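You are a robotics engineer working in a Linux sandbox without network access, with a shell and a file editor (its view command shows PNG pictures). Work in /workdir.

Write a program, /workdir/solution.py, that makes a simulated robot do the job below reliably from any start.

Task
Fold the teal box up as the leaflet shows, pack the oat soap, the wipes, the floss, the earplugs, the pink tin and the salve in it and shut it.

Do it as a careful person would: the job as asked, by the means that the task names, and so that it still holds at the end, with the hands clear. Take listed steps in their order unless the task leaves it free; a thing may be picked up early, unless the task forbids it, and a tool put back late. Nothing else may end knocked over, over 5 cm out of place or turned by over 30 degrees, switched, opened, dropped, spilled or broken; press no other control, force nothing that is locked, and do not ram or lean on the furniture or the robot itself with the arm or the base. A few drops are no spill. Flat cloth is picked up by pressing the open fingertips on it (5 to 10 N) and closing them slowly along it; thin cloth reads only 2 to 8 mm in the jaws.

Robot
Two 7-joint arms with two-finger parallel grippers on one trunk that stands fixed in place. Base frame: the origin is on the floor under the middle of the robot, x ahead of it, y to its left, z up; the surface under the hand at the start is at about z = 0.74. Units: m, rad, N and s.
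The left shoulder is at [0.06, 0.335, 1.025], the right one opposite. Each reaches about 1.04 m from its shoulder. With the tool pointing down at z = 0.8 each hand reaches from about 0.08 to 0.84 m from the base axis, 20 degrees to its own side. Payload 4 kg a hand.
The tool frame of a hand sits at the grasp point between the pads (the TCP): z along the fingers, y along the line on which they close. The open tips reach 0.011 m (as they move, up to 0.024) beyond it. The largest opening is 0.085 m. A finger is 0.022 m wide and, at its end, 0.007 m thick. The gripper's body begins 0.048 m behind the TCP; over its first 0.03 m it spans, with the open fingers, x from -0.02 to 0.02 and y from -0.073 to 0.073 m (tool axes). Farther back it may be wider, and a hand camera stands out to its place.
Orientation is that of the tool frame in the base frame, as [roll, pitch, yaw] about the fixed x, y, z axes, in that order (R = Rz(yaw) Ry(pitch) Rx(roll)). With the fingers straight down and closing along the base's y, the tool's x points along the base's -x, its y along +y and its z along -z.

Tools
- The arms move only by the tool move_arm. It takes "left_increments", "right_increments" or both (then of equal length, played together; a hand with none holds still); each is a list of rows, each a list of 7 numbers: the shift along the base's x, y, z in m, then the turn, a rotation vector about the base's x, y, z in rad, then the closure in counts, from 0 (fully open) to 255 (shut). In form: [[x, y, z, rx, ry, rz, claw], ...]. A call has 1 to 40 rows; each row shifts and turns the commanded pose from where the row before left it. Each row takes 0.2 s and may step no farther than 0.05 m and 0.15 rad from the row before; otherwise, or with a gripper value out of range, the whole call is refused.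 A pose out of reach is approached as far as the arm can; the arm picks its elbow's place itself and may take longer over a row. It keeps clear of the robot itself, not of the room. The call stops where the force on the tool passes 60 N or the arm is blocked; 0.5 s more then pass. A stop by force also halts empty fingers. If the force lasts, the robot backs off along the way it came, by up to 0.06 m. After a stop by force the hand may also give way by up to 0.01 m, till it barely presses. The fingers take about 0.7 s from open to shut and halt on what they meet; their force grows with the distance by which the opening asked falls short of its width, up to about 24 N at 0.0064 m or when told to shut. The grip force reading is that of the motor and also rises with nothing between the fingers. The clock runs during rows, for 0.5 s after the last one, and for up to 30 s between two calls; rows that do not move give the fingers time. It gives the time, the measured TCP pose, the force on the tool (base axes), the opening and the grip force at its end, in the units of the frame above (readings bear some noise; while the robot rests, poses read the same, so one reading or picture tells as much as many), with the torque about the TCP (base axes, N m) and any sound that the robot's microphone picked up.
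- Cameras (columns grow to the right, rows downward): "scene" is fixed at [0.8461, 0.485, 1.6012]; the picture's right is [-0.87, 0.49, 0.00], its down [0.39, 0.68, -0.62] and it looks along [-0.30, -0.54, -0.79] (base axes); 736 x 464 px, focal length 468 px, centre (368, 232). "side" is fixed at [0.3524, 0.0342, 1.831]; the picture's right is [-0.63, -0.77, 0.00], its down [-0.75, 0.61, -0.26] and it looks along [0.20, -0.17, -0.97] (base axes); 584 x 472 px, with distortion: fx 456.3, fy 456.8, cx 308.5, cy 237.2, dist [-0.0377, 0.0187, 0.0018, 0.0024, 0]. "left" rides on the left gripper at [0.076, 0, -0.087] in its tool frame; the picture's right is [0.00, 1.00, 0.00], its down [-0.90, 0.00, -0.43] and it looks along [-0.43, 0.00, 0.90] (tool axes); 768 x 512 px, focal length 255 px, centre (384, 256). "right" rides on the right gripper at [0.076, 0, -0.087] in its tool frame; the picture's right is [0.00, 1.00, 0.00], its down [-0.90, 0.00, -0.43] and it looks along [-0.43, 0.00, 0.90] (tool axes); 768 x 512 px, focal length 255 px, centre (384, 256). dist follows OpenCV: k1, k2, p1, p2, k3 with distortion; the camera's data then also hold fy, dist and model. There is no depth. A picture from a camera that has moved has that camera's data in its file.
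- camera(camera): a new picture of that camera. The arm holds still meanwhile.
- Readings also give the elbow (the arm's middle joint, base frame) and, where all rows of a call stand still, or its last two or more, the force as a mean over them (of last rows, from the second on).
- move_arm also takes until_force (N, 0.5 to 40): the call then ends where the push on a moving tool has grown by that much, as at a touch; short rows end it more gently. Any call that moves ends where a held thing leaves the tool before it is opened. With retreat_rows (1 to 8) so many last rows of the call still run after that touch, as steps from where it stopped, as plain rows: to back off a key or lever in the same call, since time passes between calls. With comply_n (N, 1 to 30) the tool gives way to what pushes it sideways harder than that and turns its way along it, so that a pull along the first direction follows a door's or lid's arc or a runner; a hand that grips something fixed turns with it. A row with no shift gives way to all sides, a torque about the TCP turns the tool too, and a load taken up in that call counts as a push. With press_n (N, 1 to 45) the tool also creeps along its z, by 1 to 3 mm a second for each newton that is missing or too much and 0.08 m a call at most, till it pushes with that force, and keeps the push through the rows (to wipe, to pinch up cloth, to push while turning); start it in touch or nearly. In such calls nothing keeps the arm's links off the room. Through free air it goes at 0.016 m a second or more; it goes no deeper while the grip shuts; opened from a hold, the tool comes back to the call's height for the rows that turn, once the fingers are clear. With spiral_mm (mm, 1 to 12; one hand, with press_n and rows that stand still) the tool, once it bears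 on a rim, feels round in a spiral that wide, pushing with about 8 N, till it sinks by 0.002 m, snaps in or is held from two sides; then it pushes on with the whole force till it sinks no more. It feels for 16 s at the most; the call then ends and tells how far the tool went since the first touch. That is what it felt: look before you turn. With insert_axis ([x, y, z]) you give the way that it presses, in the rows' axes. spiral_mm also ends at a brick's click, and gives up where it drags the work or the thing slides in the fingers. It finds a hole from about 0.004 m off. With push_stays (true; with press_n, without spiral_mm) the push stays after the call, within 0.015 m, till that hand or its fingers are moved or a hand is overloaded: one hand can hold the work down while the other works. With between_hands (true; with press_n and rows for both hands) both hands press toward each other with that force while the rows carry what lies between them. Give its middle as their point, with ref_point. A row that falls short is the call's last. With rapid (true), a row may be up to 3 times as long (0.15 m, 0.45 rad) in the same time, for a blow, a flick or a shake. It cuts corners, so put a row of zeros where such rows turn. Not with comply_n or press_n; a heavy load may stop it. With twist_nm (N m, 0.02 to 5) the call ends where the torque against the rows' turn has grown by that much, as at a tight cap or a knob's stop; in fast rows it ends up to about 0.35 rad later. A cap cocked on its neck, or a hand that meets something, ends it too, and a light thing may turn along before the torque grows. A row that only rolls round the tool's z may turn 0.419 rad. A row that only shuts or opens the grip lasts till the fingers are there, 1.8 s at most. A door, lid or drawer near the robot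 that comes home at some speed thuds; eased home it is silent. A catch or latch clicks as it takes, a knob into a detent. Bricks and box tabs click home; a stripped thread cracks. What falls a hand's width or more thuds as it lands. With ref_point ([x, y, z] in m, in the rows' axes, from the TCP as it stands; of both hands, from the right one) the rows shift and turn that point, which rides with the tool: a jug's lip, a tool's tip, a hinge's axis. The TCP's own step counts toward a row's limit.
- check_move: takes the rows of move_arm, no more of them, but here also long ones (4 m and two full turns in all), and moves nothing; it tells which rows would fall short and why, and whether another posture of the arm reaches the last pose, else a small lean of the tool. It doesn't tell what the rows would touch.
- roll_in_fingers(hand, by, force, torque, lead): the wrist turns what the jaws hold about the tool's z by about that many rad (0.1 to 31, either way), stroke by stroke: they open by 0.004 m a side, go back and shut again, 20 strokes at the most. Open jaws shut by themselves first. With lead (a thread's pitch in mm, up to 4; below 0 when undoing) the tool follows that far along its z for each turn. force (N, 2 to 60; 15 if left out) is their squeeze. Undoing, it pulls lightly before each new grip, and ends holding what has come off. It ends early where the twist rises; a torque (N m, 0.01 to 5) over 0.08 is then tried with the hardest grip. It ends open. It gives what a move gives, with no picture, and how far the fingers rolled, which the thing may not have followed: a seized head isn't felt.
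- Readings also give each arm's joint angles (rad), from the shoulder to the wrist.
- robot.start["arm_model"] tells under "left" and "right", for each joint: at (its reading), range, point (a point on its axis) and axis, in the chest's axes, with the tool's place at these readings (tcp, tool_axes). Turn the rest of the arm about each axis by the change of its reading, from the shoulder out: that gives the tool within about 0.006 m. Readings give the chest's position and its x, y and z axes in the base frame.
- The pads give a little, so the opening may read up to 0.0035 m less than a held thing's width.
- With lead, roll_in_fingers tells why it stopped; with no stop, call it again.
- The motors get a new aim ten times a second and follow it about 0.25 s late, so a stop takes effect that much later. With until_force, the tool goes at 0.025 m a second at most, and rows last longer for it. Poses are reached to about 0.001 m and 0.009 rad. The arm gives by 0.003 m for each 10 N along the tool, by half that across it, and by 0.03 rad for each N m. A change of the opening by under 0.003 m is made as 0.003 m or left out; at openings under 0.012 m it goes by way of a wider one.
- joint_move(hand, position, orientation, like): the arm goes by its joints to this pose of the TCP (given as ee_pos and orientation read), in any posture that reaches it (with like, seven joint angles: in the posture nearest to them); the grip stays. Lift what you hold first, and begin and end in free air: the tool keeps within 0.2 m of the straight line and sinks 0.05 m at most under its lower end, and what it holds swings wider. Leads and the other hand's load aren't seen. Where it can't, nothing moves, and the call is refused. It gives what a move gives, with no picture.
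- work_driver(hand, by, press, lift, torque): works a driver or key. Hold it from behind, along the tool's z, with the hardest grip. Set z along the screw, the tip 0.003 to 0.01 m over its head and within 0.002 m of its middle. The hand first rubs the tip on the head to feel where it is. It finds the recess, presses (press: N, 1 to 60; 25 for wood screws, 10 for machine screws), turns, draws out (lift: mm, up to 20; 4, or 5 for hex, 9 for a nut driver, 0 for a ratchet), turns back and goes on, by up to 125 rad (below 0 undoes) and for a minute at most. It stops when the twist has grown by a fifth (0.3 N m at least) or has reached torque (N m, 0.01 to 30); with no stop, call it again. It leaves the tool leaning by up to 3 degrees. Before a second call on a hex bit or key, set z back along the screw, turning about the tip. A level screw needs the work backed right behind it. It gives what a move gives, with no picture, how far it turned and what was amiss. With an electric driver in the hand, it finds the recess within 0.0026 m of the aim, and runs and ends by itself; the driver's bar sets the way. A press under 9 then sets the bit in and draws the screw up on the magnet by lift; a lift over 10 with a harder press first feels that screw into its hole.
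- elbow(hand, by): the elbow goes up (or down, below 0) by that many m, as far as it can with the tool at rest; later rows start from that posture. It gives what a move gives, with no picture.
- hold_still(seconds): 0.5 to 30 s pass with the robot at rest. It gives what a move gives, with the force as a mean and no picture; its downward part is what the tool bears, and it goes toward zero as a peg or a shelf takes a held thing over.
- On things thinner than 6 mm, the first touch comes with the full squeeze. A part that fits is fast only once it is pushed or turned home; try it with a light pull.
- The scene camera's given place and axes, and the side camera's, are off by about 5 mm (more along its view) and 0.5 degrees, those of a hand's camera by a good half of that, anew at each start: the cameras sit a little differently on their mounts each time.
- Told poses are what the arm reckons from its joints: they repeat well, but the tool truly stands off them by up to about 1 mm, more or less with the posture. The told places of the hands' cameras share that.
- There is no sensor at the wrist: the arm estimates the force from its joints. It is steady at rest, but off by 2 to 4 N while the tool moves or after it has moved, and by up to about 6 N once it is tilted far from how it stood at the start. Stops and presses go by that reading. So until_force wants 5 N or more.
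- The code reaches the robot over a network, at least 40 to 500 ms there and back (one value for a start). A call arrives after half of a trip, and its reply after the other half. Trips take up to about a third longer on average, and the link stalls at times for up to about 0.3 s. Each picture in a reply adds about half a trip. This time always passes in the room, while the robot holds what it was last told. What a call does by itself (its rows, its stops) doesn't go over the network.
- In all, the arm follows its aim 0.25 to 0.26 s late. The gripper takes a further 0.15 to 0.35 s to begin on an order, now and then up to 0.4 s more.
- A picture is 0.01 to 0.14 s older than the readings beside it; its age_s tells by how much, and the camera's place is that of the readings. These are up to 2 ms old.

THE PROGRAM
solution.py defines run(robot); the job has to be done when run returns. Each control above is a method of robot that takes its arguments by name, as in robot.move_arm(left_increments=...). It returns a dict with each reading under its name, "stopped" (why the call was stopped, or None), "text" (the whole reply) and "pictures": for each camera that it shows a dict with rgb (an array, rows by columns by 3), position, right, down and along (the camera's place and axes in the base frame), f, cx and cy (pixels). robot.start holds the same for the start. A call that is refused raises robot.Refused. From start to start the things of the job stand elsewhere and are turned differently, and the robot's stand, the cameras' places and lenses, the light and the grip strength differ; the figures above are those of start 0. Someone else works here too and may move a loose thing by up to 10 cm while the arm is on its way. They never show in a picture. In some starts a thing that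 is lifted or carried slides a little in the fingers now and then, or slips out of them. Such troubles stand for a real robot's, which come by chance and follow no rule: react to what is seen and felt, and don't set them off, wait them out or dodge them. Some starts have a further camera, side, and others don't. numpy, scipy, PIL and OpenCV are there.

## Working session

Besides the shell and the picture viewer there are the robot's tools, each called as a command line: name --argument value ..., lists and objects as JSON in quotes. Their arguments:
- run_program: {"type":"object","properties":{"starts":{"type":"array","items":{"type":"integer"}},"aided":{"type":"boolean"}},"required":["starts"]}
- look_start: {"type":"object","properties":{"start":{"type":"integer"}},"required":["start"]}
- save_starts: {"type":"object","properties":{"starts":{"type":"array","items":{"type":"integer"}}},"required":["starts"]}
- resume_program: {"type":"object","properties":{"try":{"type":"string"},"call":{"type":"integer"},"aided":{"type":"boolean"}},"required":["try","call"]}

Start 0 reads:
clock: 0.0
left_ee_pos: [0.513, 0.1798, 1.0102]
left_orientation: [3.141, 0.0, -3.14]
left_wrist_force: [0.0, 0.0, 0.0]
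left_wrist_torque: [0.0, 0.0, 0.0]
left_finger_gap: 0.0851
left_gripper_force: 0.0
left_joint angles: [-0.054, 0.499, -0.6, 1.408, 0.283, 1.319, 2.581]
left_elbow: [0.2581, 0.347, 1.3959]
right_ee_pos: [0.4855, -0.2442, 1.0346]
right_orientation: [3.14, 0.002, -3.14]
right_wrist_force: [0.0, 0.0, 0.0]
right_wrist_torque: [0.0, 0.0, 0.0]
right_finger_gap: 0.0851
right_gripper_force: 0.0
right_joint angles: [-0.55, 0.634, -1.314, 1.492, 0.613, 1.482, 2.377]
right_elbow: [0.263, -0.4661, 1.3681]
chest position: [0.0, -0.0001, 1.0249]
chest axes: [[1.0, 0.0004, 0.0], [-0.0004, 1.0, 0.0], [0.0, 0.0, 1.0]]
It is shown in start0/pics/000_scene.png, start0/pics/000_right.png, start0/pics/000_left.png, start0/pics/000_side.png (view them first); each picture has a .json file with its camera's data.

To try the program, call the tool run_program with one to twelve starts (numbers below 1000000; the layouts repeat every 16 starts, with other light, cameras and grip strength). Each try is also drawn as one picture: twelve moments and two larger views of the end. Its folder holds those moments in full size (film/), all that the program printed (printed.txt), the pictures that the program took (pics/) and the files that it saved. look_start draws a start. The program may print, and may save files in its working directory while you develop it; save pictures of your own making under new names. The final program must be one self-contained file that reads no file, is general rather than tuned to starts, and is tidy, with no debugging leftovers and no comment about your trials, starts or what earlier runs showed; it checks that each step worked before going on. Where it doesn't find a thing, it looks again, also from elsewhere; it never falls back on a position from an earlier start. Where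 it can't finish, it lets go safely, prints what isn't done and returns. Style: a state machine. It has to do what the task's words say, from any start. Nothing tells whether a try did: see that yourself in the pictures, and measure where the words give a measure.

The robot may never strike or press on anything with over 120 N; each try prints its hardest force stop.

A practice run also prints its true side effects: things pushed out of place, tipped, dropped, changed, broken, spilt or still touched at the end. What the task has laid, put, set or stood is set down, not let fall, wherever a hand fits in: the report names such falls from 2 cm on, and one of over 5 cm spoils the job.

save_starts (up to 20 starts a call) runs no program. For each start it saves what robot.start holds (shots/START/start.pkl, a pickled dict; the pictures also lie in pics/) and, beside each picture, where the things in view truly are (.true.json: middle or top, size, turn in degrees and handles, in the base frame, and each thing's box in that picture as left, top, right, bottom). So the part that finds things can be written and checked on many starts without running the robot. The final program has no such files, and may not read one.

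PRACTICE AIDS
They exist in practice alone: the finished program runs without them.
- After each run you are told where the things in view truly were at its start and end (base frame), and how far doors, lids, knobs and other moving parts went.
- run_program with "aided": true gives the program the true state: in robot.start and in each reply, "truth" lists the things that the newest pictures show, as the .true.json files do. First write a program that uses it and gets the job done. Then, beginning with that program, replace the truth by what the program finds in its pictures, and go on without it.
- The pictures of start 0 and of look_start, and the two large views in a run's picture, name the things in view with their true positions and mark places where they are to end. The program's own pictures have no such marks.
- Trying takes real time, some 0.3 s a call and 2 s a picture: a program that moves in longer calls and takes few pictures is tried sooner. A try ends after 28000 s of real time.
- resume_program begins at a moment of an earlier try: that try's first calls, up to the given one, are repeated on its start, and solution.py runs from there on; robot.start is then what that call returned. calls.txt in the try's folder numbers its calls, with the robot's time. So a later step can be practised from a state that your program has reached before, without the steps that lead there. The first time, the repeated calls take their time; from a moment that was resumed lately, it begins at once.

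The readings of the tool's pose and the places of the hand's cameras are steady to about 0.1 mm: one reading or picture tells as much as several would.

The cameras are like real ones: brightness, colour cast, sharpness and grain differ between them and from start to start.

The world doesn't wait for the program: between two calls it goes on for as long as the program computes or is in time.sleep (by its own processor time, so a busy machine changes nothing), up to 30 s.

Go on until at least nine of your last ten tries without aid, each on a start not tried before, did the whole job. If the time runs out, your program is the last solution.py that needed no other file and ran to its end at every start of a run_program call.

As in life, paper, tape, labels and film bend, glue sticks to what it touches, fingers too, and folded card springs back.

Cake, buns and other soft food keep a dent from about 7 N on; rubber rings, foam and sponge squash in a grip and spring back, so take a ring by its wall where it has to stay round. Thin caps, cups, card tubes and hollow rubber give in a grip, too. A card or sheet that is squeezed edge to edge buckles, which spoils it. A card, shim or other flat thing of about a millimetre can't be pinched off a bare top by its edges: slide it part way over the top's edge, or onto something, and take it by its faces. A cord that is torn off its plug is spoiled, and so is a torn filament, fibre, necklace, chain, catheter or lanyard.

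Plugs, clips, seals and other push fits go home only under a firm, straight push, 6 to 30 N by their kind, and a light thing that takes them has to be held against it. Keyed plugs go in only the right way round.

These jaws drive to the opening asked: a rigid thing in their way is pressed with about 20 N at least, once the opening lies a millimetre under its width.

```bash
cd /workdir; ls -laR . | head -50; cat start0/pics/*.json; nproc; free -g; python3 -c "import cv2, numpy, scipy; print(cv2.__version__, numpy.__version__, scipy.__version__)"; pip list 2>/dev/null
```

```text
.:
total 16
drwxr-xr-x  4 agent agent 4096 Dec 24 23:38 .
drwxr-xr-x 22 root  root  4096 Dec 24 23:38 ..
drwxr-xr-x  2 agent agent 4096 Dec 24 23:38 pics
drwxr-xr-x  3 agent agent 4096 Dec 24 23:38 start0

./pics:
total 8
drwxr-xr-x 2 agent agent 4096 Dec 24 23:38 .
drwxr-xr-x 4 agent agent 4096 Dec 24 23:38 ..

./start0:
total 12
drwxr-xr-x 3 agent agent 4096 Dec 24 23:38 .
drwxr-xr-x 4 agent agent 4096 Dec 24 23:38 ..
drwxr-xr-x 2 agent agent 4096 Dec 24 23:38 pics

./start0/pics:
total 1976
drwxr-xr-x 2 agent agent   4096 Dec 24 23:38 .
drwxr-xr-x 3 agent agent   4096 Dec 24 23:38 ..
-rw-r--r-- 1 agent agent    195 Jan  1  1970 000_left.json
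-rw-r--r-- 1 agent agent 476393 Jan  1  1970 000_left.png
-rw-r--r-- 1 agent agent    196 Jan  1  1970 000_right.json
-rw-r--r-- 1 agent agent 578056 Jan  1  1970 000_right.png
-rw-r--r-- 1 agent agent    196 Jan  1  1970 000_scene.json
-rw-r--r-- 1 agent agent 544307 Jan  1  1970 000_scene.png
-rw-r--r-- 1 agent agent    274 Jan  1  1970 000_side.json
-rw-r--r-- 1 agent agent 389872 Jan  1  1970 000_side.png
{"position": [0.4371, 0.1797, 1.0979], "right": [-0.0022, 1.0, -0.0012], "down": [0.9027, 0.0025, 0.4303], "along": [0.4304, -0.0001, -0.9027], "f": 255.0, "cx": 384.0, "cy": 256.0, "age_s": 0.1}{"position": [0.4081, -0.2451, 1.1206], "right": [-0.0023, 1.0, 0.0004], "down": [0.9021, 0.0019, 0.4315], "along": [0.4315, 0.0013, -0.9021], "f": 255.0, "cx": 384.0, "cy": 256.0, "age_s": 0.066}{"position": [0.8461, 0.485, 1.6012], "right": [-0.8696, 0.4938, 0.0], "down": [0.3886, 0.6844, -0.6169], "along": [-0.3046, -0.5364, -0.787], "f": 468.2, "cx": 368.0, "cy": 232.0, "age_s": 0.083}{"position": [0.3524, 0.0342, 1.831], "right": [-0.6329, -0.7742, 0.0], "down": [-0.7475, 0.611, -0.2607], "along": [0.2018, -0.165, -0.9654], "f": 456.3, "cx": 308.5, "cy": 237.2, "fy": 456.8, "dist": [-0.0377, 0.0187, 0.0018, 0.0024, 0], "model": "radial", "age_s": 0.099}2
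               total        used        free      shared  buff/cache   available
Mem:               3           0           3           0           0           3
Swap:              0           0           0
4.12.0 2.3.5 1.16.1
```

View /workdir/start0/pics/000_scene.png

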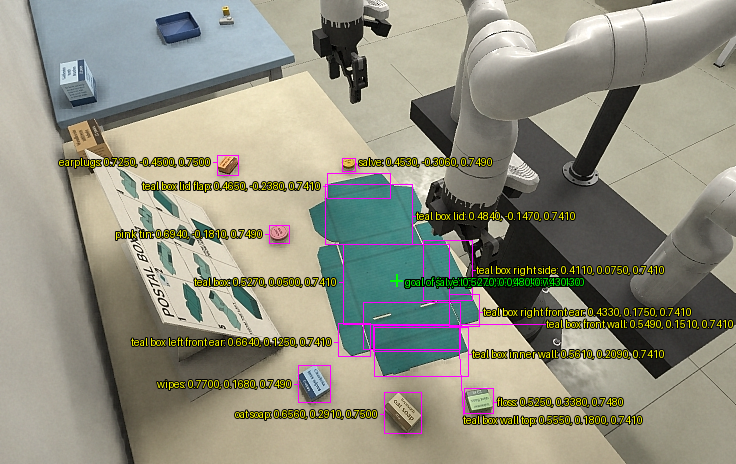

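View /workdir/start0/pics/000_right.png

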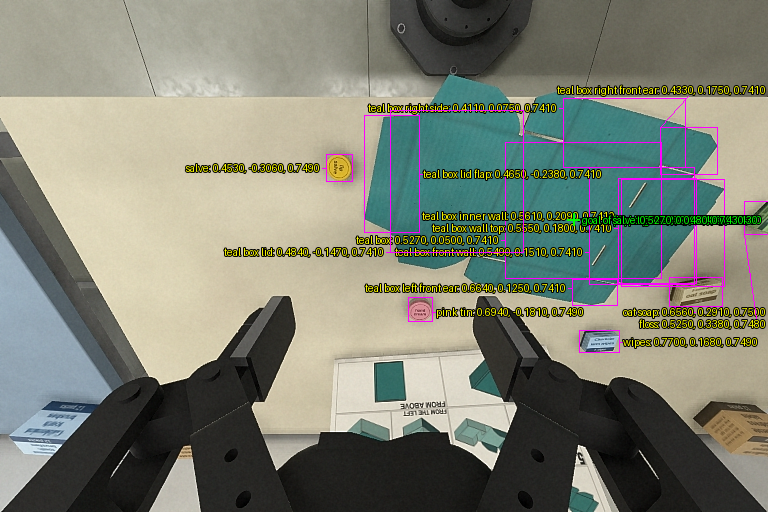

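View /workdir/start0/pics/000_left.png

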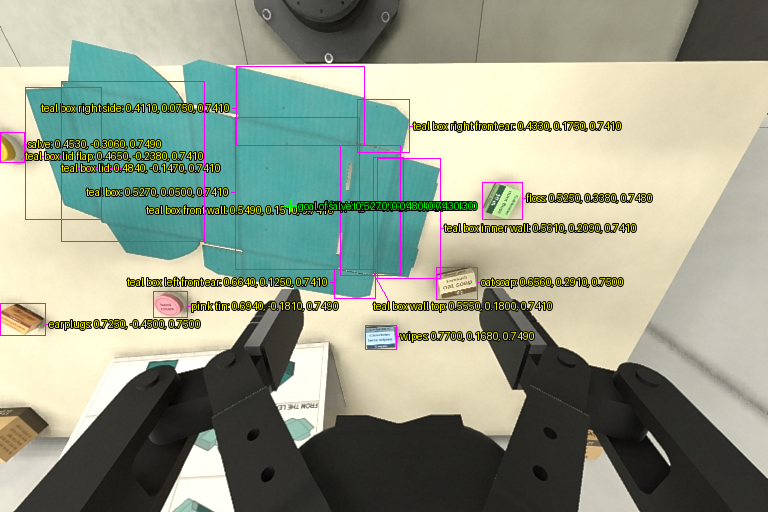

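View /workdir/start0/pics/000_side.png

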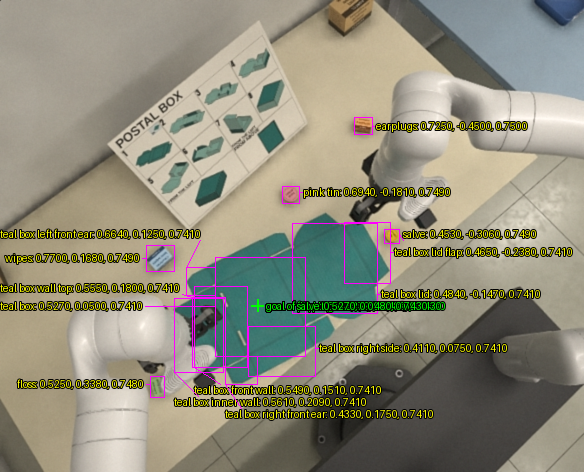

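save_starts --starts '[0,1,2,3,4,5,6,7,8,9,10,11,12,13,14,15]'

```text
shots/0: start.pkl, pics/000_scene.true.json, pics/000_right.true.json, pics/000_left.true.json, pics/000_side.true.json
shots/1: start.pkl, pics/000_scene.true.json, pics/000_right.true.json, pics/000_left.true.json, pics/000_side.true.json
shots/2: start.pkl, pics/000_scene.true.json, pics/000_right.true.json, pics/000_left.true.json, pics/000_side.true.json
shots/3: start.pkl, pics/000_scene.true.json, pics/000_right.true.json, pics/000_left.true.json, pics/000_side.true.json
shots/4: start.pkl, pics/000_scene.true.json, pics/000_right.true.json, pics/000_left.true.json, pics/000_side.true.json
shots/5: start.pkl, pics/000_scene.true.json, pics/000_right.true.json, pics/000_left.true.json, pics/000_side.true.json
shots/6: start.pkl, pics/000_scene.true.json, pics/000_right.true.json, pics/000_left.true.json, pics/000_side.true.json
shots/7: start.pkl, pics/000_scene.true.json, pics/000_right.true.json, pics/000_left.true.json, pics/000_side.true.json
shots/8: start.pkl, pics/000_scene.true.json, pics/000_right.true.json, pics/000_left.true.json, pics/000_side.true.json
shots/9: start.pkl, pics/000_scene.true.json, pics/000_right.true.json, pics/000_left.true.json, pics/000_side.true.json
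shots/10: start.pkl, pics/000_scene.true.json, pics/000_right.true.json, pics/000_left.true.json, pics/000_side.true.json
shots/11: start.pkl, pics/000_scene.true.json, pics/000_right.true.json, pics/000_left.true.json, pics/000_side.true.json
shots/12: start.pkl, pics/000_scene.true.json, pics/000_right.true.json, pics/000_left.true.json, pics/000_side.true.json
shots/13: start.pkl, pics/000_scene.true.json, pics/000_right.true.json, pics/000_left.true.json, pics/000_side.true.json
shots/14: start.pkl, pics/000_scene.true.json, pics/000_right.true.json, pics/000_left.true.json, pics/000_side.true.json
shots/15: start.pkl, pics/000_scene.true.json, pics/000_right.true.json, pics/000_left.true.json, pics/000_side.true.json
```

```bash
cd /workdir; ls shots/0 shots/0/pics; cat shots/0/pics/000_scene.true.json; python3 -c "
import pickle
s=pickle.load(open('shots/0/start.pkl','rb'))
for k,v in s.items():
    if k=='pictures':
        for c,p in v.items(): print(c,{a:(b if a!='rgb' else b.shape) for a,b in p.items()})
    else: print(k,':',v)
"
```

```text
shots/0:
pics
start.pkl

shots/0/pics:
000_left.json
000_left.png
000_left.true.json
000_right.json
000_right.png
000_right.true.json
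000_scene.json
000_scene.png
000_scene.true.json
000_side.json
000_side.png
000_side.true.json
{"time_s": 0.0, "things": [{"name": "teal box", "centre": [0.527, 0.05, 0.741], "size": [0.183, 0.153, 0.003], "yaw": 168.0, "tilt": 0, "foot_top_z": [0.74, 0.743], "box": [343, 244, 449, 324]}, {"name": "oat soap", "centre": [0.656, 0.291, 0.75], "size": [0.056, 0.036, 0.02], "yaw": 105.0, "tilt": 0, "foot_top_z": [0.74, 0.76], "box": [384, 392, 421, 433]}, {"name": "teal box inside", "top": [0.527, 0.048, 0.743], "size": [0.156, 0.116], "yaw": 168.0}, {"name": "wipes", "centre": [0.77, 0.168, 0.749], "size": [0.052, 0.038, 0.018], "yaw": 94.0, "tilt": 0, "foot_top_z": [0.74, 0.758], "box": [298, 365, 330, 402]}, {"name": "floss", "centre": [0.525, 0.338, 0.748], "size": [0.04, 0.034, 0.017], "yaw": -18.0, "tilt": 0, "foot_top_z": [0.74, 0.757], "box": [464, 388, 493, 413]}, {"name": "earplugs", "centre": [0.725, -0.45, 0.75], "size": [0.044, 0.032, 0.02], "yaw": -140.0, "tilt": 0, "foot_top_z": [0.74, 0.76], "box": [217, 155, 238, 175]}, {"name": "pink tin", "centre": [0.694, -0.181, 0.749], "size": [0.042, 0.042, 0.018], "yaw": 90.0, "tilt": 0, "foot_top_z": [0.74, 0.758], "box": [269, 225, 289, 243]}, {"name": "salve", "centre": [0.453, -0.306, 0.749], "size": [0.034, 0.034, 0.018], "yaw": -8.0, "tilt": 0, "foot_top_z": [0.74, 0.758], "box": [342, 158, 355, 171]}, {"name": "teal box wall top", "centre": [0.555, 0.18, 0.741], "moves": "turns", "axis": [0.98, -0.21, 0.0], "pivot": [0.554, 0.177, 0.741], "now": -0.0, "shut_open": [90.0, 0.0], "box": [373, 325, 459, 351]}, {"name": "teal box front wall", "centre": [0.549, 0.151, 0.741], "moves": "turns", "axis": [0.98, -0.21, 0.0], "pivot": [0.543, 0.125, 0.741], "now": -0.0, "shut_open": [90.0, 0.0], "box": [363, 302, 460, 349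]}, {"name": "teal box inner wall", "centre": [0.561, 0.209, 0.741], "handles": [[0.565, 0.227, 0.741]], "moves": "turns", "axis": [0.98, -0.21, 0.0], "pivot": [0.556, 0.183, 0.741], "now": -0.0, "shut_open": [90.0, 0.0], "box": [374, 327, 468, 376]}, {"name": "teal box right front ear", "centre": [0.433, 0.175, 0.741], "handles": [[0.442, 0.196, 0.741]], "moves": "turns", "axis": [0.98, -0.21, 0.0], "pivot": [0.426, 0.147, 0.741], "now": -0.0, "shut_open": [90.0, 0.0], "box": [449, 294, 479, 326]}, {"name": "teal box lid flap", "centre": [0.465, -0.238, 0.741], "handles": [[0.462, -0.253, 0.741]], "moves": "turns", "axis": [-0.98, 0.21, 0.0], "pivot": [0.469, -0.216, 0.741], "now": 0.0, "shut_open": [90.0, 0.0], "box": [327, 173, 390, 198]}, {"name": "teal box right side", "centre": [0.411, 0.075, 0.741], "moves": "turns", "axis": [0.21, 0.98, 0.0], "pivot": [0.438, 0.069, 0.741], "now": 0.0, "shut_open": [90.0, 0.0], "box": [423, 240, 472, 300]}, {"name": "teal box lid", "centre": [0.484, -0.147, 0.741], "moves": "turns", "axis": [-0.98, 0.21, 0.0], "pivot": [0.5, -0.077, 0.741], "now": -0.0, "shut_open": [90.0, 0.0], "box": [325, 184, 412, 244]}, {"name": "teal box left front ear", "centre": [0.664, 0.125, 0.741], "handles": [[0.658, 0.15, 0.741]], "moves": "turns", "axis": [0.98, -0.21, 0.0], "pivot": [0.659, 0.096, 0.741], "now": -0.0, "shut_open": [90.0, 0.0], "box": [338, 323, 370, 356]}]}stopped : None
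text : clock: 0.0
left_ee_pos: [0.513, 0.1798, 1.0102]
left_orientation: [3.141, 0.0, -3.14]
left_wrist_force: [0.0, 0.0, 0.0]
left_wrist_torque: [0.0, 0.0, 0.0]
left_finger_gap: 0.0851
left_gripper_force: 0.0
left_joint angles: [-0.054, 0.499, -0.6, 1.408, 0.283, 1.319, 2.581]
left_elbow: [0.2581, 0.347, 1.3959]
right_ee_pos: [0.4855, -0.2442, 1.0346]
right_orientation: [3.14, 0.002, -3.14]
right_wrist_force: [0.0, 0.0, 0.0]
right_wrist_torque: [0.0, 0.0, 0.0]
right_finger_gap: 0.0851
right_gripper_force: 0.0
right_joint angles: [-0.55, 0.634, -1.314, 1.492, 0.613, 1.482, 2.377]
right_elbow: [0.263, -0.4661, 1.3681]
chest position: [0.0, -0.0001, 1.0249]
chest axes: [[1.0, 0.0004, 0.0], [-0.0004, 1.0, 0.0], [0.0, 0.0, 1.0]]
clock : 0.0
left_ee_pos : [0.513, 0.1798, 1.0102]
left_orientation : [3.141, 0.0, -3.14]
left_wrist_force : [0.0, 0.0, 0.0]
left_wrist_torque : [0.0, 0.0, 0.0]
left_finger_gap : 0.0851
left_gripper_force : 0.0
left_joint angles : [-0.054, 0.499, -0.6, 1.408, 0.283, 1.319, 2.581]
left_elbow : [0.2581, 0.347, 1.3959]
right_ee_pos : [0.4855, -0.2442, 1.0346]
right_orientation : [3.14, 0.002, -3.14]
right_wrist_force : [0.0, 0.0, 0.0]
right_wrist_torque : [0.0, 0.0, 0.0]
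right_finger_gap : 0.0851
right_gripper_force : 0.0
right_joint angles : [-0.55, 0.634, -1.314, 1.492, 0.613, 1.482, 2.377]
right_elbow : [0.263, -0.4661, 1.3681]
chest position : [0.0, -0.0001, 1.0249]
chest axes : [[1.0, 0.0004, 0.0], [-0.0004, 1.0, 0.0], [0.0, 0.0, 1.0]]
scene {'position': array([0.8461, 0.485 , 1.6012]), 'right': array([-0.8696,  0.4938,  0.    ]), 'down': array([ 0.3886,  0.6844, -0.6169]), 'along': array([-0.3046, -0.5364, -0.787 ]), 'f': 468.2, 'cx': 368.0, 'cy': 232.0, 'age_s': 0.083, 'rgb': (464, 736, 3)}
right {'position': array([ 0.4081, -0.2451,  1.1206]), 'right': array([-2.3e-03,  1.0e+00,  4.0e-04]), 'down': array([0.9021, 0.0019, 0.4315]), 'along': array([ 0.4315,  0.0013, -0.9021]), 'f': 255.0, 'cx': 384.0, 'cy': 256.0, 'age_s': 0.066, 'rgb': (512, 768, 3)}
left {'position': array([0.4371, 0.1797, 1.0979]), 'right': array([-0.0022,  1.    , -0.0012]), 'down': array([0.9027, 0.0025, 0.4303]), 'along': array([ 4.304e-01, -1.000e-04, -9.027e-01]), 'f': 255.0, 'cx': 384.0, 'cy': 256.0, 'age_s': 0.1, 'rgb': (512, 768, 3)}
side {'position': array([0.3524, 0.0342, 1.831 ]), 'right': array([-0.6329, -0.7742,  0.    ]), 'down': array([-0.7475,  0.611 , -0.2607]), 'along': array([ 0.2018, -0.165 , -0.9654]), 'f': 456.3, 'cx': 308.5, 'cy': 237.2, 'fy': 456.8, 'dist': array([-0.0377,  0.0187,  0.0018,  0.0024,  0.    ]), 'model': 'radial', 'age_s': 0.099, 'rgb': (472, 584, 3)}
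arm_model : {'left': {'at': [-0.05411, 0.49986, -0.60127, 1.40761, 0.28344, 1.32017, 2.58099], 'range': [[-3.05433, 3.05433], [-2.19911, 2.19911], [-3.05433, 3.05433], [0.03491, 2.53073], [-3.05433, 3.05433], [-2.04204, 2.04204], [-3.05433, 3.05433]], 'point': [[0.06, 0.33, -0.1284], [0.0597, 0.3354, 0.0], [0.1601, 0.3472, 0.1846], [0.2579, 0.3472, 0.371], [0.4261, 0.2346, 0.3212], [0.513, 0.1799, 0.295], [0.513, 0.1797, 0.1275]], 'axis': [[0.0, 0.0, -1.0], [-0.0541, 0.9985, 0.0], [0.4786, 0.0259, 0.8777], [0.4511, 0.8503, -0.2711], [0.821, -0.5145, -0.2474], [0.531, 0.8474, -0.0001], [0.0005, -0.0004, -1.0]], 'slides': [False, False, False, False, False, False, False], 'tcp': [0.5131, 0.1796, -0.0145], 'tool_axes': [[-1.0, -0.0009, -0.0005], [-0.0009, 1.0, -0.0004], [0.0005, -0.0004, -1.0]]}, 'right': {'at': [-0.55013, 0.63303, -1.31336, 1.49226, 0.61191, 1.48161, 2.37661], 'range': [[-3.05433, 3.05433], [-2.19911, 2.19911], [-3.05433, 3.05433], [0.03491, 2.53073], [-3.05433, 3.05433], [-2.04204, 2.04204], [-3.05433, 3.05433]], 'point': [[0.06, -0.33, -0.1284], [0.0572, -0.3346, 0.0], [0.16, -0.4051, 0.1696], [0.2627, -0.4662, 0.3429], [0.4089, -0.3183, 0.3284], [0.4849, -0.245, 0.3192], [0.4851, -0.2446, 0.1518]], 'axis': [[0.0, 0.0, 1.0], [0.5229, 0.8524, 0.0], [-0.5043, 0.3093, -0.8062], [-0.5315, 0.6246, 0.5721], [-0.7181, -0.6905, 0.0868], [-0.6932, 0.7208, -0.0002], [-0.0018, -0.0015, 1.0]], 'slides': [False, False, False, False, False, False, False], 'tcp': [0.4853, -0.2444, 0.0097], 'tool_axes': [[-1.0, -0.001, -0.0018], [-0.001, 1.0, 0.0015], [0.0018, 0.0015, -1.0]]}}
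```

```bash
cd /workdir; mkdir -p v; python3 -c "
import cv2,numpy as np
for g in range(4):
    ims=[cv2.imread(f'shots/{i}/pics/000_scene.png') for i in range(g*4,g*4+4)]
    print([i.shape for i in ims])
    ims=[cv2.resize(i,(736,464)) for i in ims]
    cv2.imwrite(f'v/sc{g}.png',np.vstack([np.hstack(ims[:2]),np.hstack(ims[2:])]))
"
```

```text
[(464, 736, 3), (464, 736, 3), (464, 736, 3), (464, 736, 3)]
[(464, 736, 3), (464, 736, 3), (464, 736, 3), (464, 736, 3)]
[(464, 736, 3), (464, 736, 3), (464, 736, 3), (464, 736, 3)]
[(464, 736, 3), (464, 736, 3), (464, 736, 3), (464, 736, 3)]
```

View /workdir/v/sc0.png

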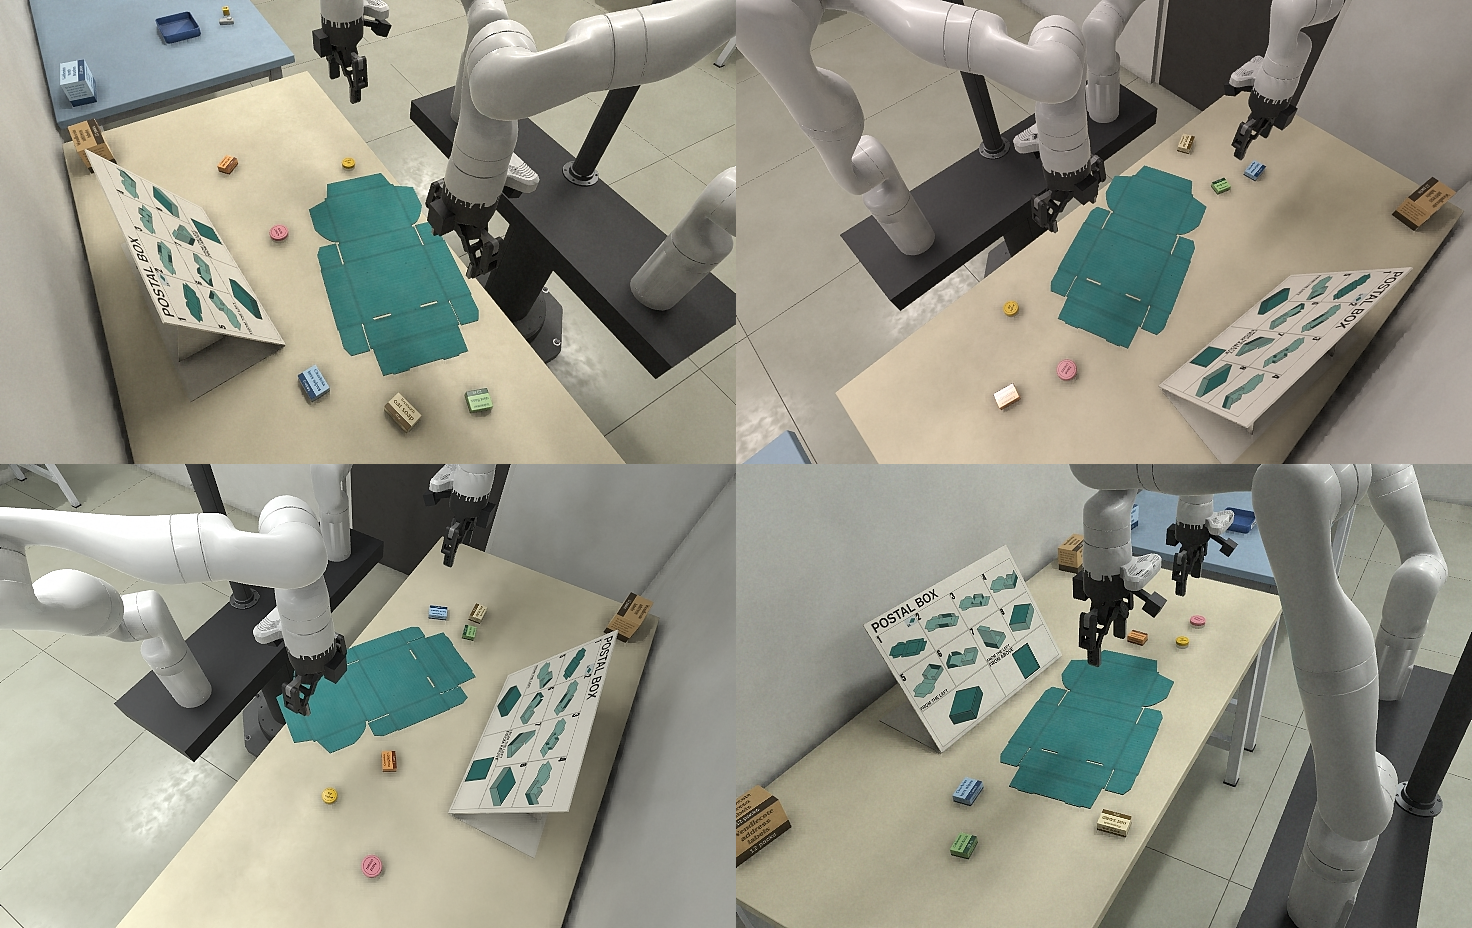

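View /workdir/v/sc1.png

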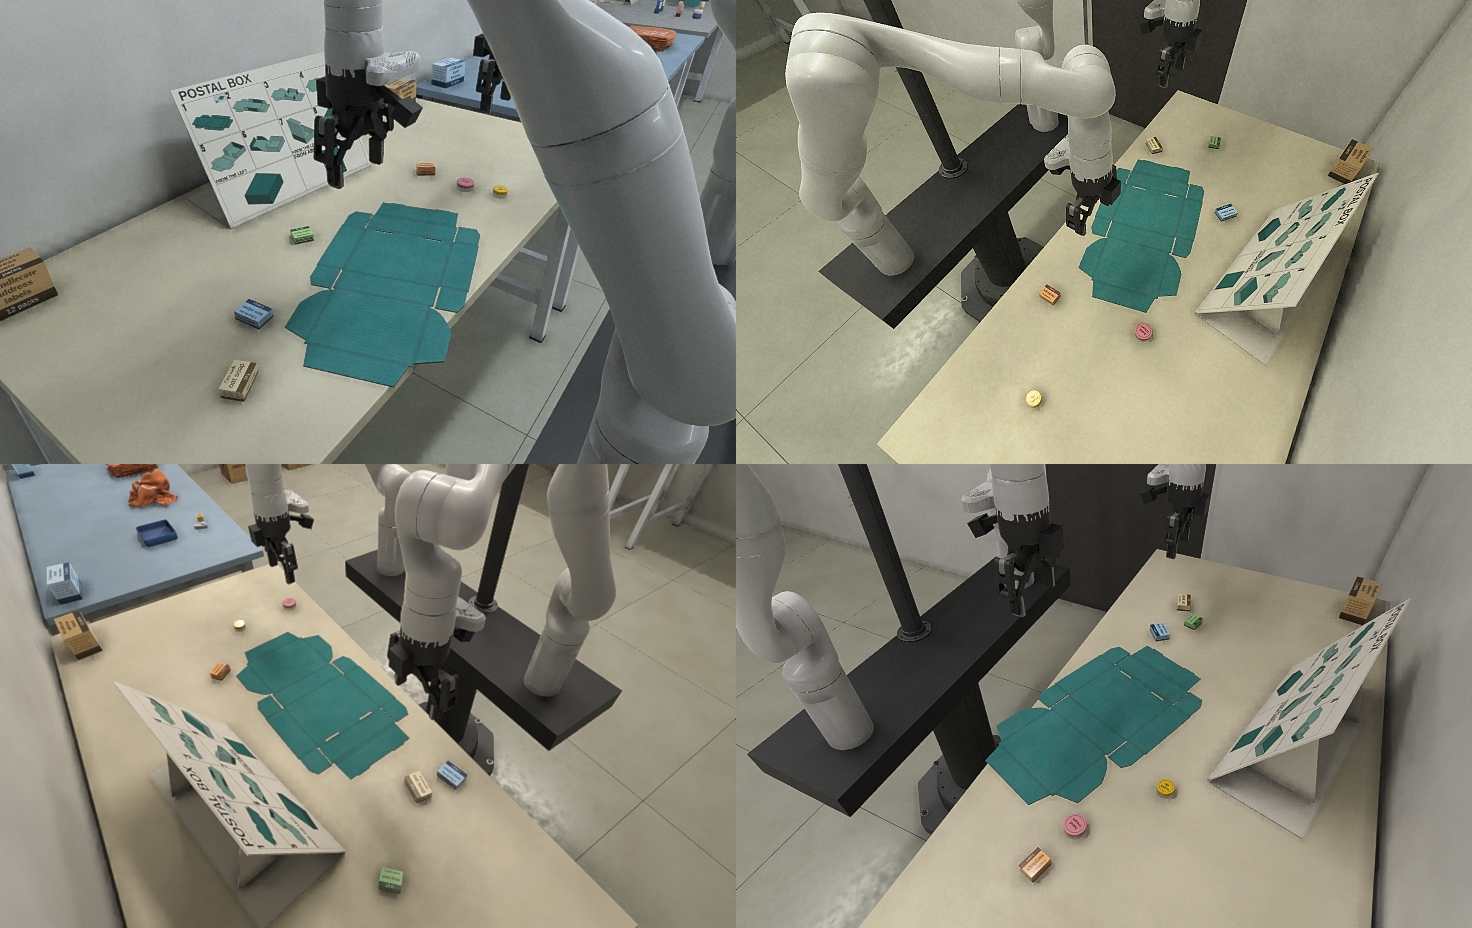

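View /workdir/v/sc2.png

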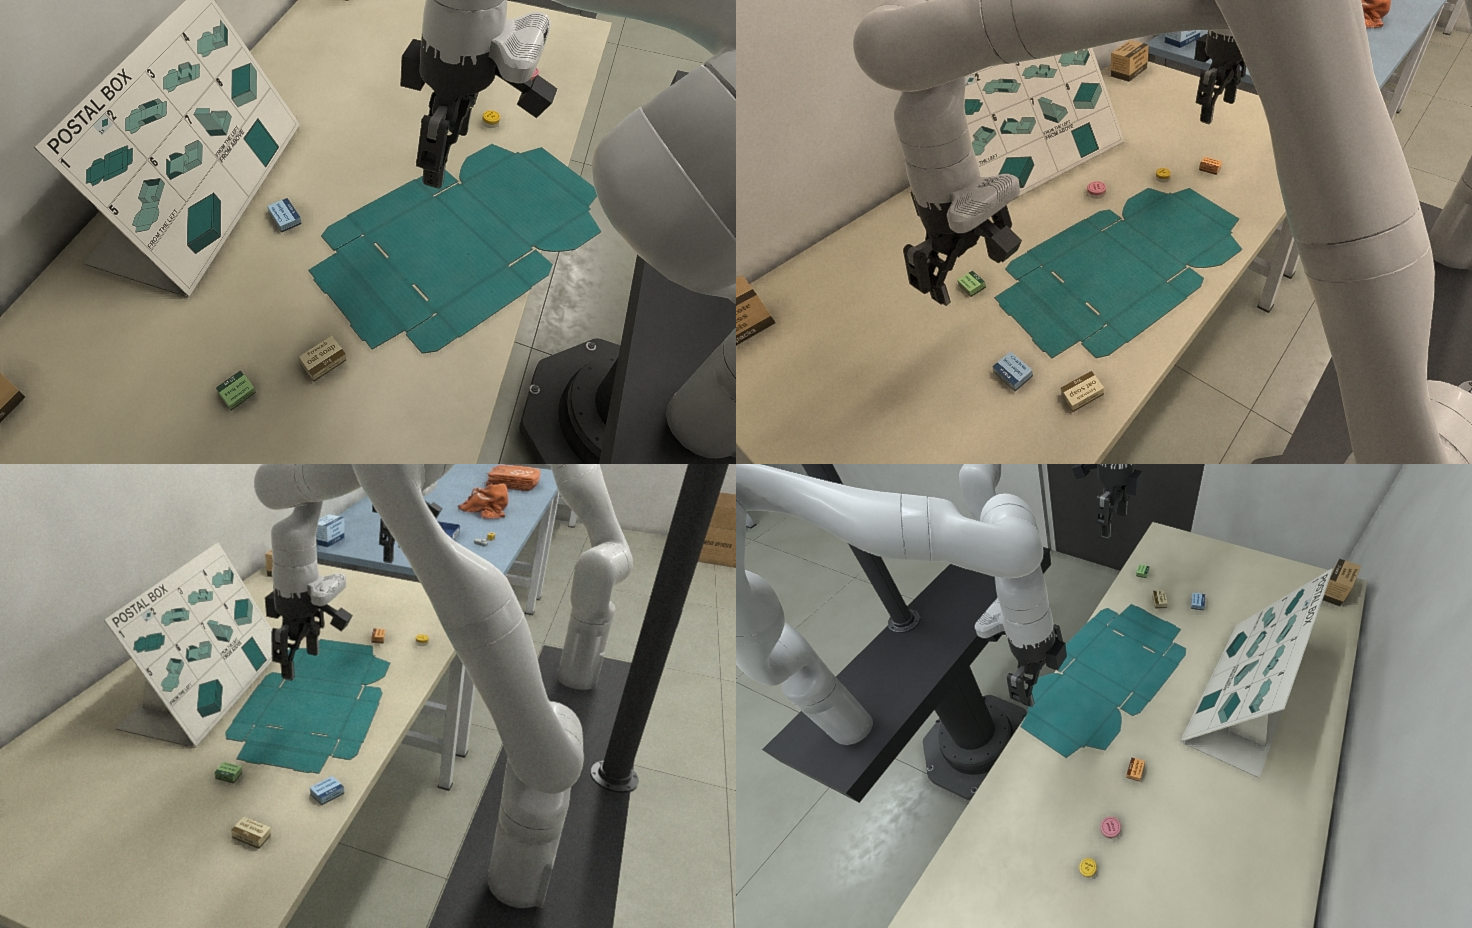

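View /workdir/v/sc3.png

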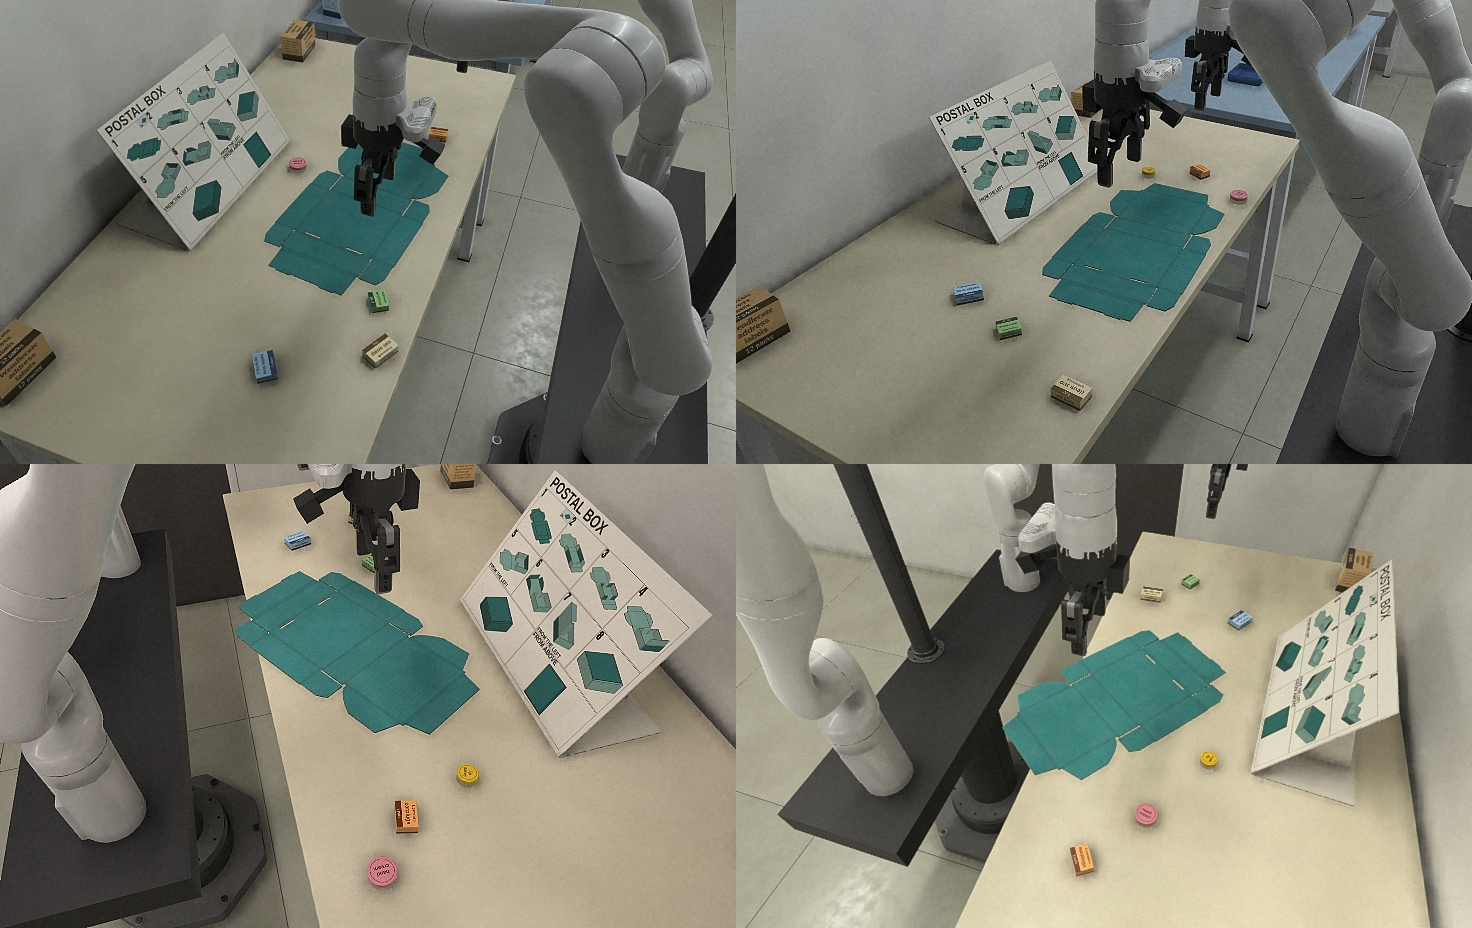

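```bash
cd /workdir; cat > tr.py <<'E'
import json,glob
def truth(i):
    d={}
    for f in sorted(glob.glob(f'shots/{i}/pics/*.true.json')):
        for t in json.load(open(f))['things']:
            d.setdefault(t['name'],t)
    return d
if __name__=='__main__':
  for i in range(16):
    d=truth(i)
    print(i,' | '.join(f"{n[:6]} {t['centre'][0]:.2f},{t['centre'][1]:.2f} {t['yaw']:.0f}" for n,t in d.items() if 'size' in t and 'centre' in t), d['teal box']['centre'][2], d['teal box']['size'], d.get('teal box inside',{}).get('size'))
  names=set()
  for i in range(16):
    for n,t in truth(i).items(): names.add((n,str(t.get('size'))))
  for n in sorted(names): print(n)
E
python3 tr.py
```

```text
0 teal b 0.53,0.05 168 | oat so 0.66,0.29 105 | wipes 0.77,0.17 94 | floss 0.53,0.34 -18 | earplu 0.72,-0.45 -140 | pink t 0.69,-0.18 90 | salve 0.45,-0.31 -8 0.741 [0.183, 0.153, 0.003] [0.156, 0.116]
1 teal b 0.48,-0.01 22 | oat so 0.33,0.40 115 | wipes 0.53,0.46 96 | floss 0.49,0.35 -109 | earplu 0.53,-0.40 -104 | pink t 0.57,-0.28 -78 | salve 0.38,-0.27 119 0.741 [0.183, 0.153, 0.003] [0.156, 0.116]
2 teal b 0.49,-0.00 146 | oat so 0.57,0.32 -86 | wipes 0.47,0.26 -157 | floss 0.58,0.23 -76 | earplu 0.59,-0.23 125 | pink t 0.68,-0.44 -91 | salve 0.52,-0.37 19 0.741 [0.183, 0.153, 0.003] [0.156, 0.116]
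3 teal b 0.60,0.13 -172 | oat so 0.43,0.33 9 | wipes 0.72,0.38 -82 | floss 0.64,0.49 -78 | earplu 0.66,-0.25 0 | pink t 0.55,-0.39 -15 | salve 0.54,-0.28 -142 0.741 [0.183, 0.153, 0.003] [0.156, 0.116]
4 teal b 0.54,0.04 20 | oat so 0.54,0.44 -64 | wipes 0.63,0.33 6 | floss 0.73,0.11 58 | earplu 0.69,-0.29 -141 | pink t 0.57,-0.28 -2 | salve 0.48,-0.30 -134 0.741 [0.183, 0.153, 0.003] [0.156, 0.116]
5 teal b 0.55,0.19 -166 | oat so 0.44,0.42 141 | wipes 0.75,0.29 -126 | floss 0.60,0.54 107 | earplu 0.47,-0.19 179 | pink t 0.72,-0.15 168 | salve 0.59,-0.41 70 0.741 [0.183, 0.153, 0.003] [0.156, 0.116]
6 teal b 0.55,0.10 -175 | oat so 0.52,0.39 80 | wipes 0.44,0.41 -79 | floss 0.67,0.51 134 | earplu 0.73,-0.17 -146 | pink t 0.45,-0.34 17 | salve 0.62,-0.32 -49 0.741 [0.183, 0.153, 0.003] [0.156, 0.116]
7 teal b 0.54,0.00 159 | oat so 0.55,0.42 107 | wipes 0.54,0.27 -50 | floss 0.60,0.35 76 | earplu 0.57,-0.41 -106 | pink t 0.60,-0.32 158 | salve 0.71,-0.18 -9 0.741 [0.183, 0.153, 0.003] [0.156, 0.116]
8 teal b 0.48,0.20 149 | oat so 0.56,0.44 -121 | wipes 0.73,0.23 -37 | floss 0.65,0.53 64 | earplu 0.59,-0.22 131 | pink t 0.45,-0.32 -134 | salve 0.48,-0.15 68 0.741 [0.183, 0.153, 0.003] [0.156, 0.116]
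9 teal b 0.57,0.12 168 | oat so 0.45,0.34 69 | wipes 0.56,0.38 175 | floss 0.75,0.29 -9 | earplu 0.57,-0.30 -171 | pink t 0.73,-0.07 136 | salve 0.64,-0.20 77 0.741 [0.183, 0.153, 0.003] [0.156, 0.116]
10 teal b 0.58,0.05 -171 | oat so 0.50,0.41 177 | wipes 0.43,0.27 -118 | floss 0.62,0.30 -176 | earplu 0.57,-0.32 106 | pink t 0.75,-0.26 -148 | salve 0.46,-0.34 165 0.741 [0.183, 0.153, 0.003] [0.156, 0.116]
11 teal b 0.55,0.14 169 | oat so 0.58,0.39 -61 | wipes 0.68,0.42 105 | floss 0.49,0.48 98 | earplu 0.72,-0.15 -82 | pink t 0.72,-0.29 131 | salve 0.71,-0.38 -178 0.741 [0.183, 0.153, 0.003] [0.156, 0.116]
12 teal b 0.64,-0.01 173 | oat so 0.47,0.29 62 | wipes 0.65,0.39 -54 | floss 0.51,0.18 122 | earplu 0.55,-0.38 7 | pink t 0.83,-0.14 23 | salve 0.65,-0.38 -78 0.741 [0.183, 0.153, 0.003] [0.156, 0.116]
13 teal b 0.58,0.10 -177 | oat so 0.48,0.49 178 | wipes 0.79,0.37 -132 | floss 0.66,0.41 49 | earplu 0.59,-0.31 154 | pink t 0.46,-0.23 -106 | salve 0.70,-0.25 -96 0.741 [0.183, 0.153, 0.003] [0.156, 0.116]
14 teal b 0.47,-0.01 -150 | oat so 0.64,0.35 -51 | wipes 0.47,0.31 16 | floss 0.61,0.17 116 | earplu 0.48,-0.46 -105 | pink t 0.42,-0.53 -180 | salve 0.59,-0.42 -117 0.741 [0.183, 0.153, 0.003] [0.156, 0.116]
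15 teal b 0.47,0.05 142 | oat so 0.42,0.37 -177 | wipes 0.67,0.33 -123 | floss 0.52,0.46 -120 | earplu 0.48,-0.38 -57 | pink t 0.56,-0.27 -12 | salve 0.65,-0.12 70 0.741 [0.183, 0.153, 0.003] [0.156, 0.116]
('earplugs', '[0.044, 0.032, 0.02]')
('floss', '[0.04, 0.034, 0.017]')
('oat soap', '[0.056, 0.036, 0.02]')
('pink tin', '[0.042, 0.042, 0.018]')
('salve', '[0.034, 0.034, 0.018]')
('teal box', '[0.183, 0.153, 0.003]')
('teal box back wall', 'None')
('teal box front wall', 'None')
('teal box inner wall', 'None')
('teal box inside', '[0.156, 0.116]')
('teal box left back ear', 'None')
('teal box left front ear', 'None')
('teal box left lid wing', 'None')
('teal box lid', 'None')
('teal box lid flap', 'None')
('teal box right back ear', 'None')
('teal box right front ear', 'None')
('teal box right lid wing', 'None')
('teal box right side', 'None')
('teal box wall top', 'None')
('wipes', '[0.052, 0.038, 0.018]')
```

```bash
cd /workdir; cat > hinge.py <<'E'
from tr import *
import numpy as np
acc={}
for i in range(16):
    d=truth(i); b=d['teal box']; c=np.array(b['centre'])
    ax=d['teal box front wall']['axis']
    y=np.radians(b['yaw']); R=np.array([[np.cos(y),-np.sin(y),0],[np.sin(y),np.cos(y),0],[0,0,1]])
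    for n,t in d.items():
        if 'pivot' in t:
            acc.setdefault(n,[]).append(np.r_[R.T@(np.array(t['pivot'])-c),R.T@np.array(t['axis']),R.T@(np.array(t['centre'])-c),R.T@(np.array(t.get('handles',[c])[0])-c),t['shut_open']])
        if 'top' in t: acc.setdefault(n,[]).append(R.T@(np.array(t['top'])-c))
np.set_printoptions(precision=4,suppress=True,linewidth=200)
for n,a in acc.items(): print(n.ljust(28),len(a),np.mean(a,0))
E
python3 hinge.py
cat > solution.py <<'E'
import numpy as np, cv2
from scipy.spatial.transform import Rotation as Ro
def run(robot):
    print([m for m in dir(robot) if not m.startswith('_')])
    print(robot.start.get('truth'))
    r=robot.start
    def go(hand,p,R):
        nonlocal r
        p0=np.array(r[hand+'_ee_pos']); R0=Ro.from_euler('xyz',r[hand+'_orientation'])
        d=np.array(p)-p0; w=(R*R0.inv()).as_rotvec()
        n=int(max(np.linalg.norm(d)/0.045,np.linalg.norm(w)/0.14))+1
        r=robot.move_arm(**{hand+'_increments':[list(d/n)+list(w/n)+[0]]*n})
        print(r['text']); print(list(r.keys()), list(r['pictures']))
    down=Ro.from_euler('xyz',[np.pi,0,np.pi])
    go('left',[0.5,0.4,1.05],down)
    go('right',[0.72,-0.08,0.93],Ro.from_euler('y',-0.3)*down)
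    robot.camera(camera='right')
    go('right',[0.76,-0.16,0.93],Ro.from_euler('y',-0.45)*down)
    robot.camera(camera='right')
    go('right',[0.76,0.0,0.93],Ro.from_euler('y',-0.45)*down)
    robot.camera(camera='right')
    go('right',[0.53,0.0,0.95],Ro.from_euler('y',0.44)*down)
    robot.camera(camera='right')
    go('right',[0.50,0.12,0.85],Ro.from_euler('y',0.44)*down)
    robot.camera(camera='right')
    go('right',[0.46,-0.12,0.85],Ro.from_euler('y',0.44)*down)
    robot.camera(camera='right')
E
```

```text
Traceback (most recent call last):
  File "/workdir/hinge.py", line 6, in <module>
    ax=d['teal box front wall']['axis']
       ~^^^^^^^^^^^^^^^^^^^^^^^
KeyError: 'teal box front wall'
```

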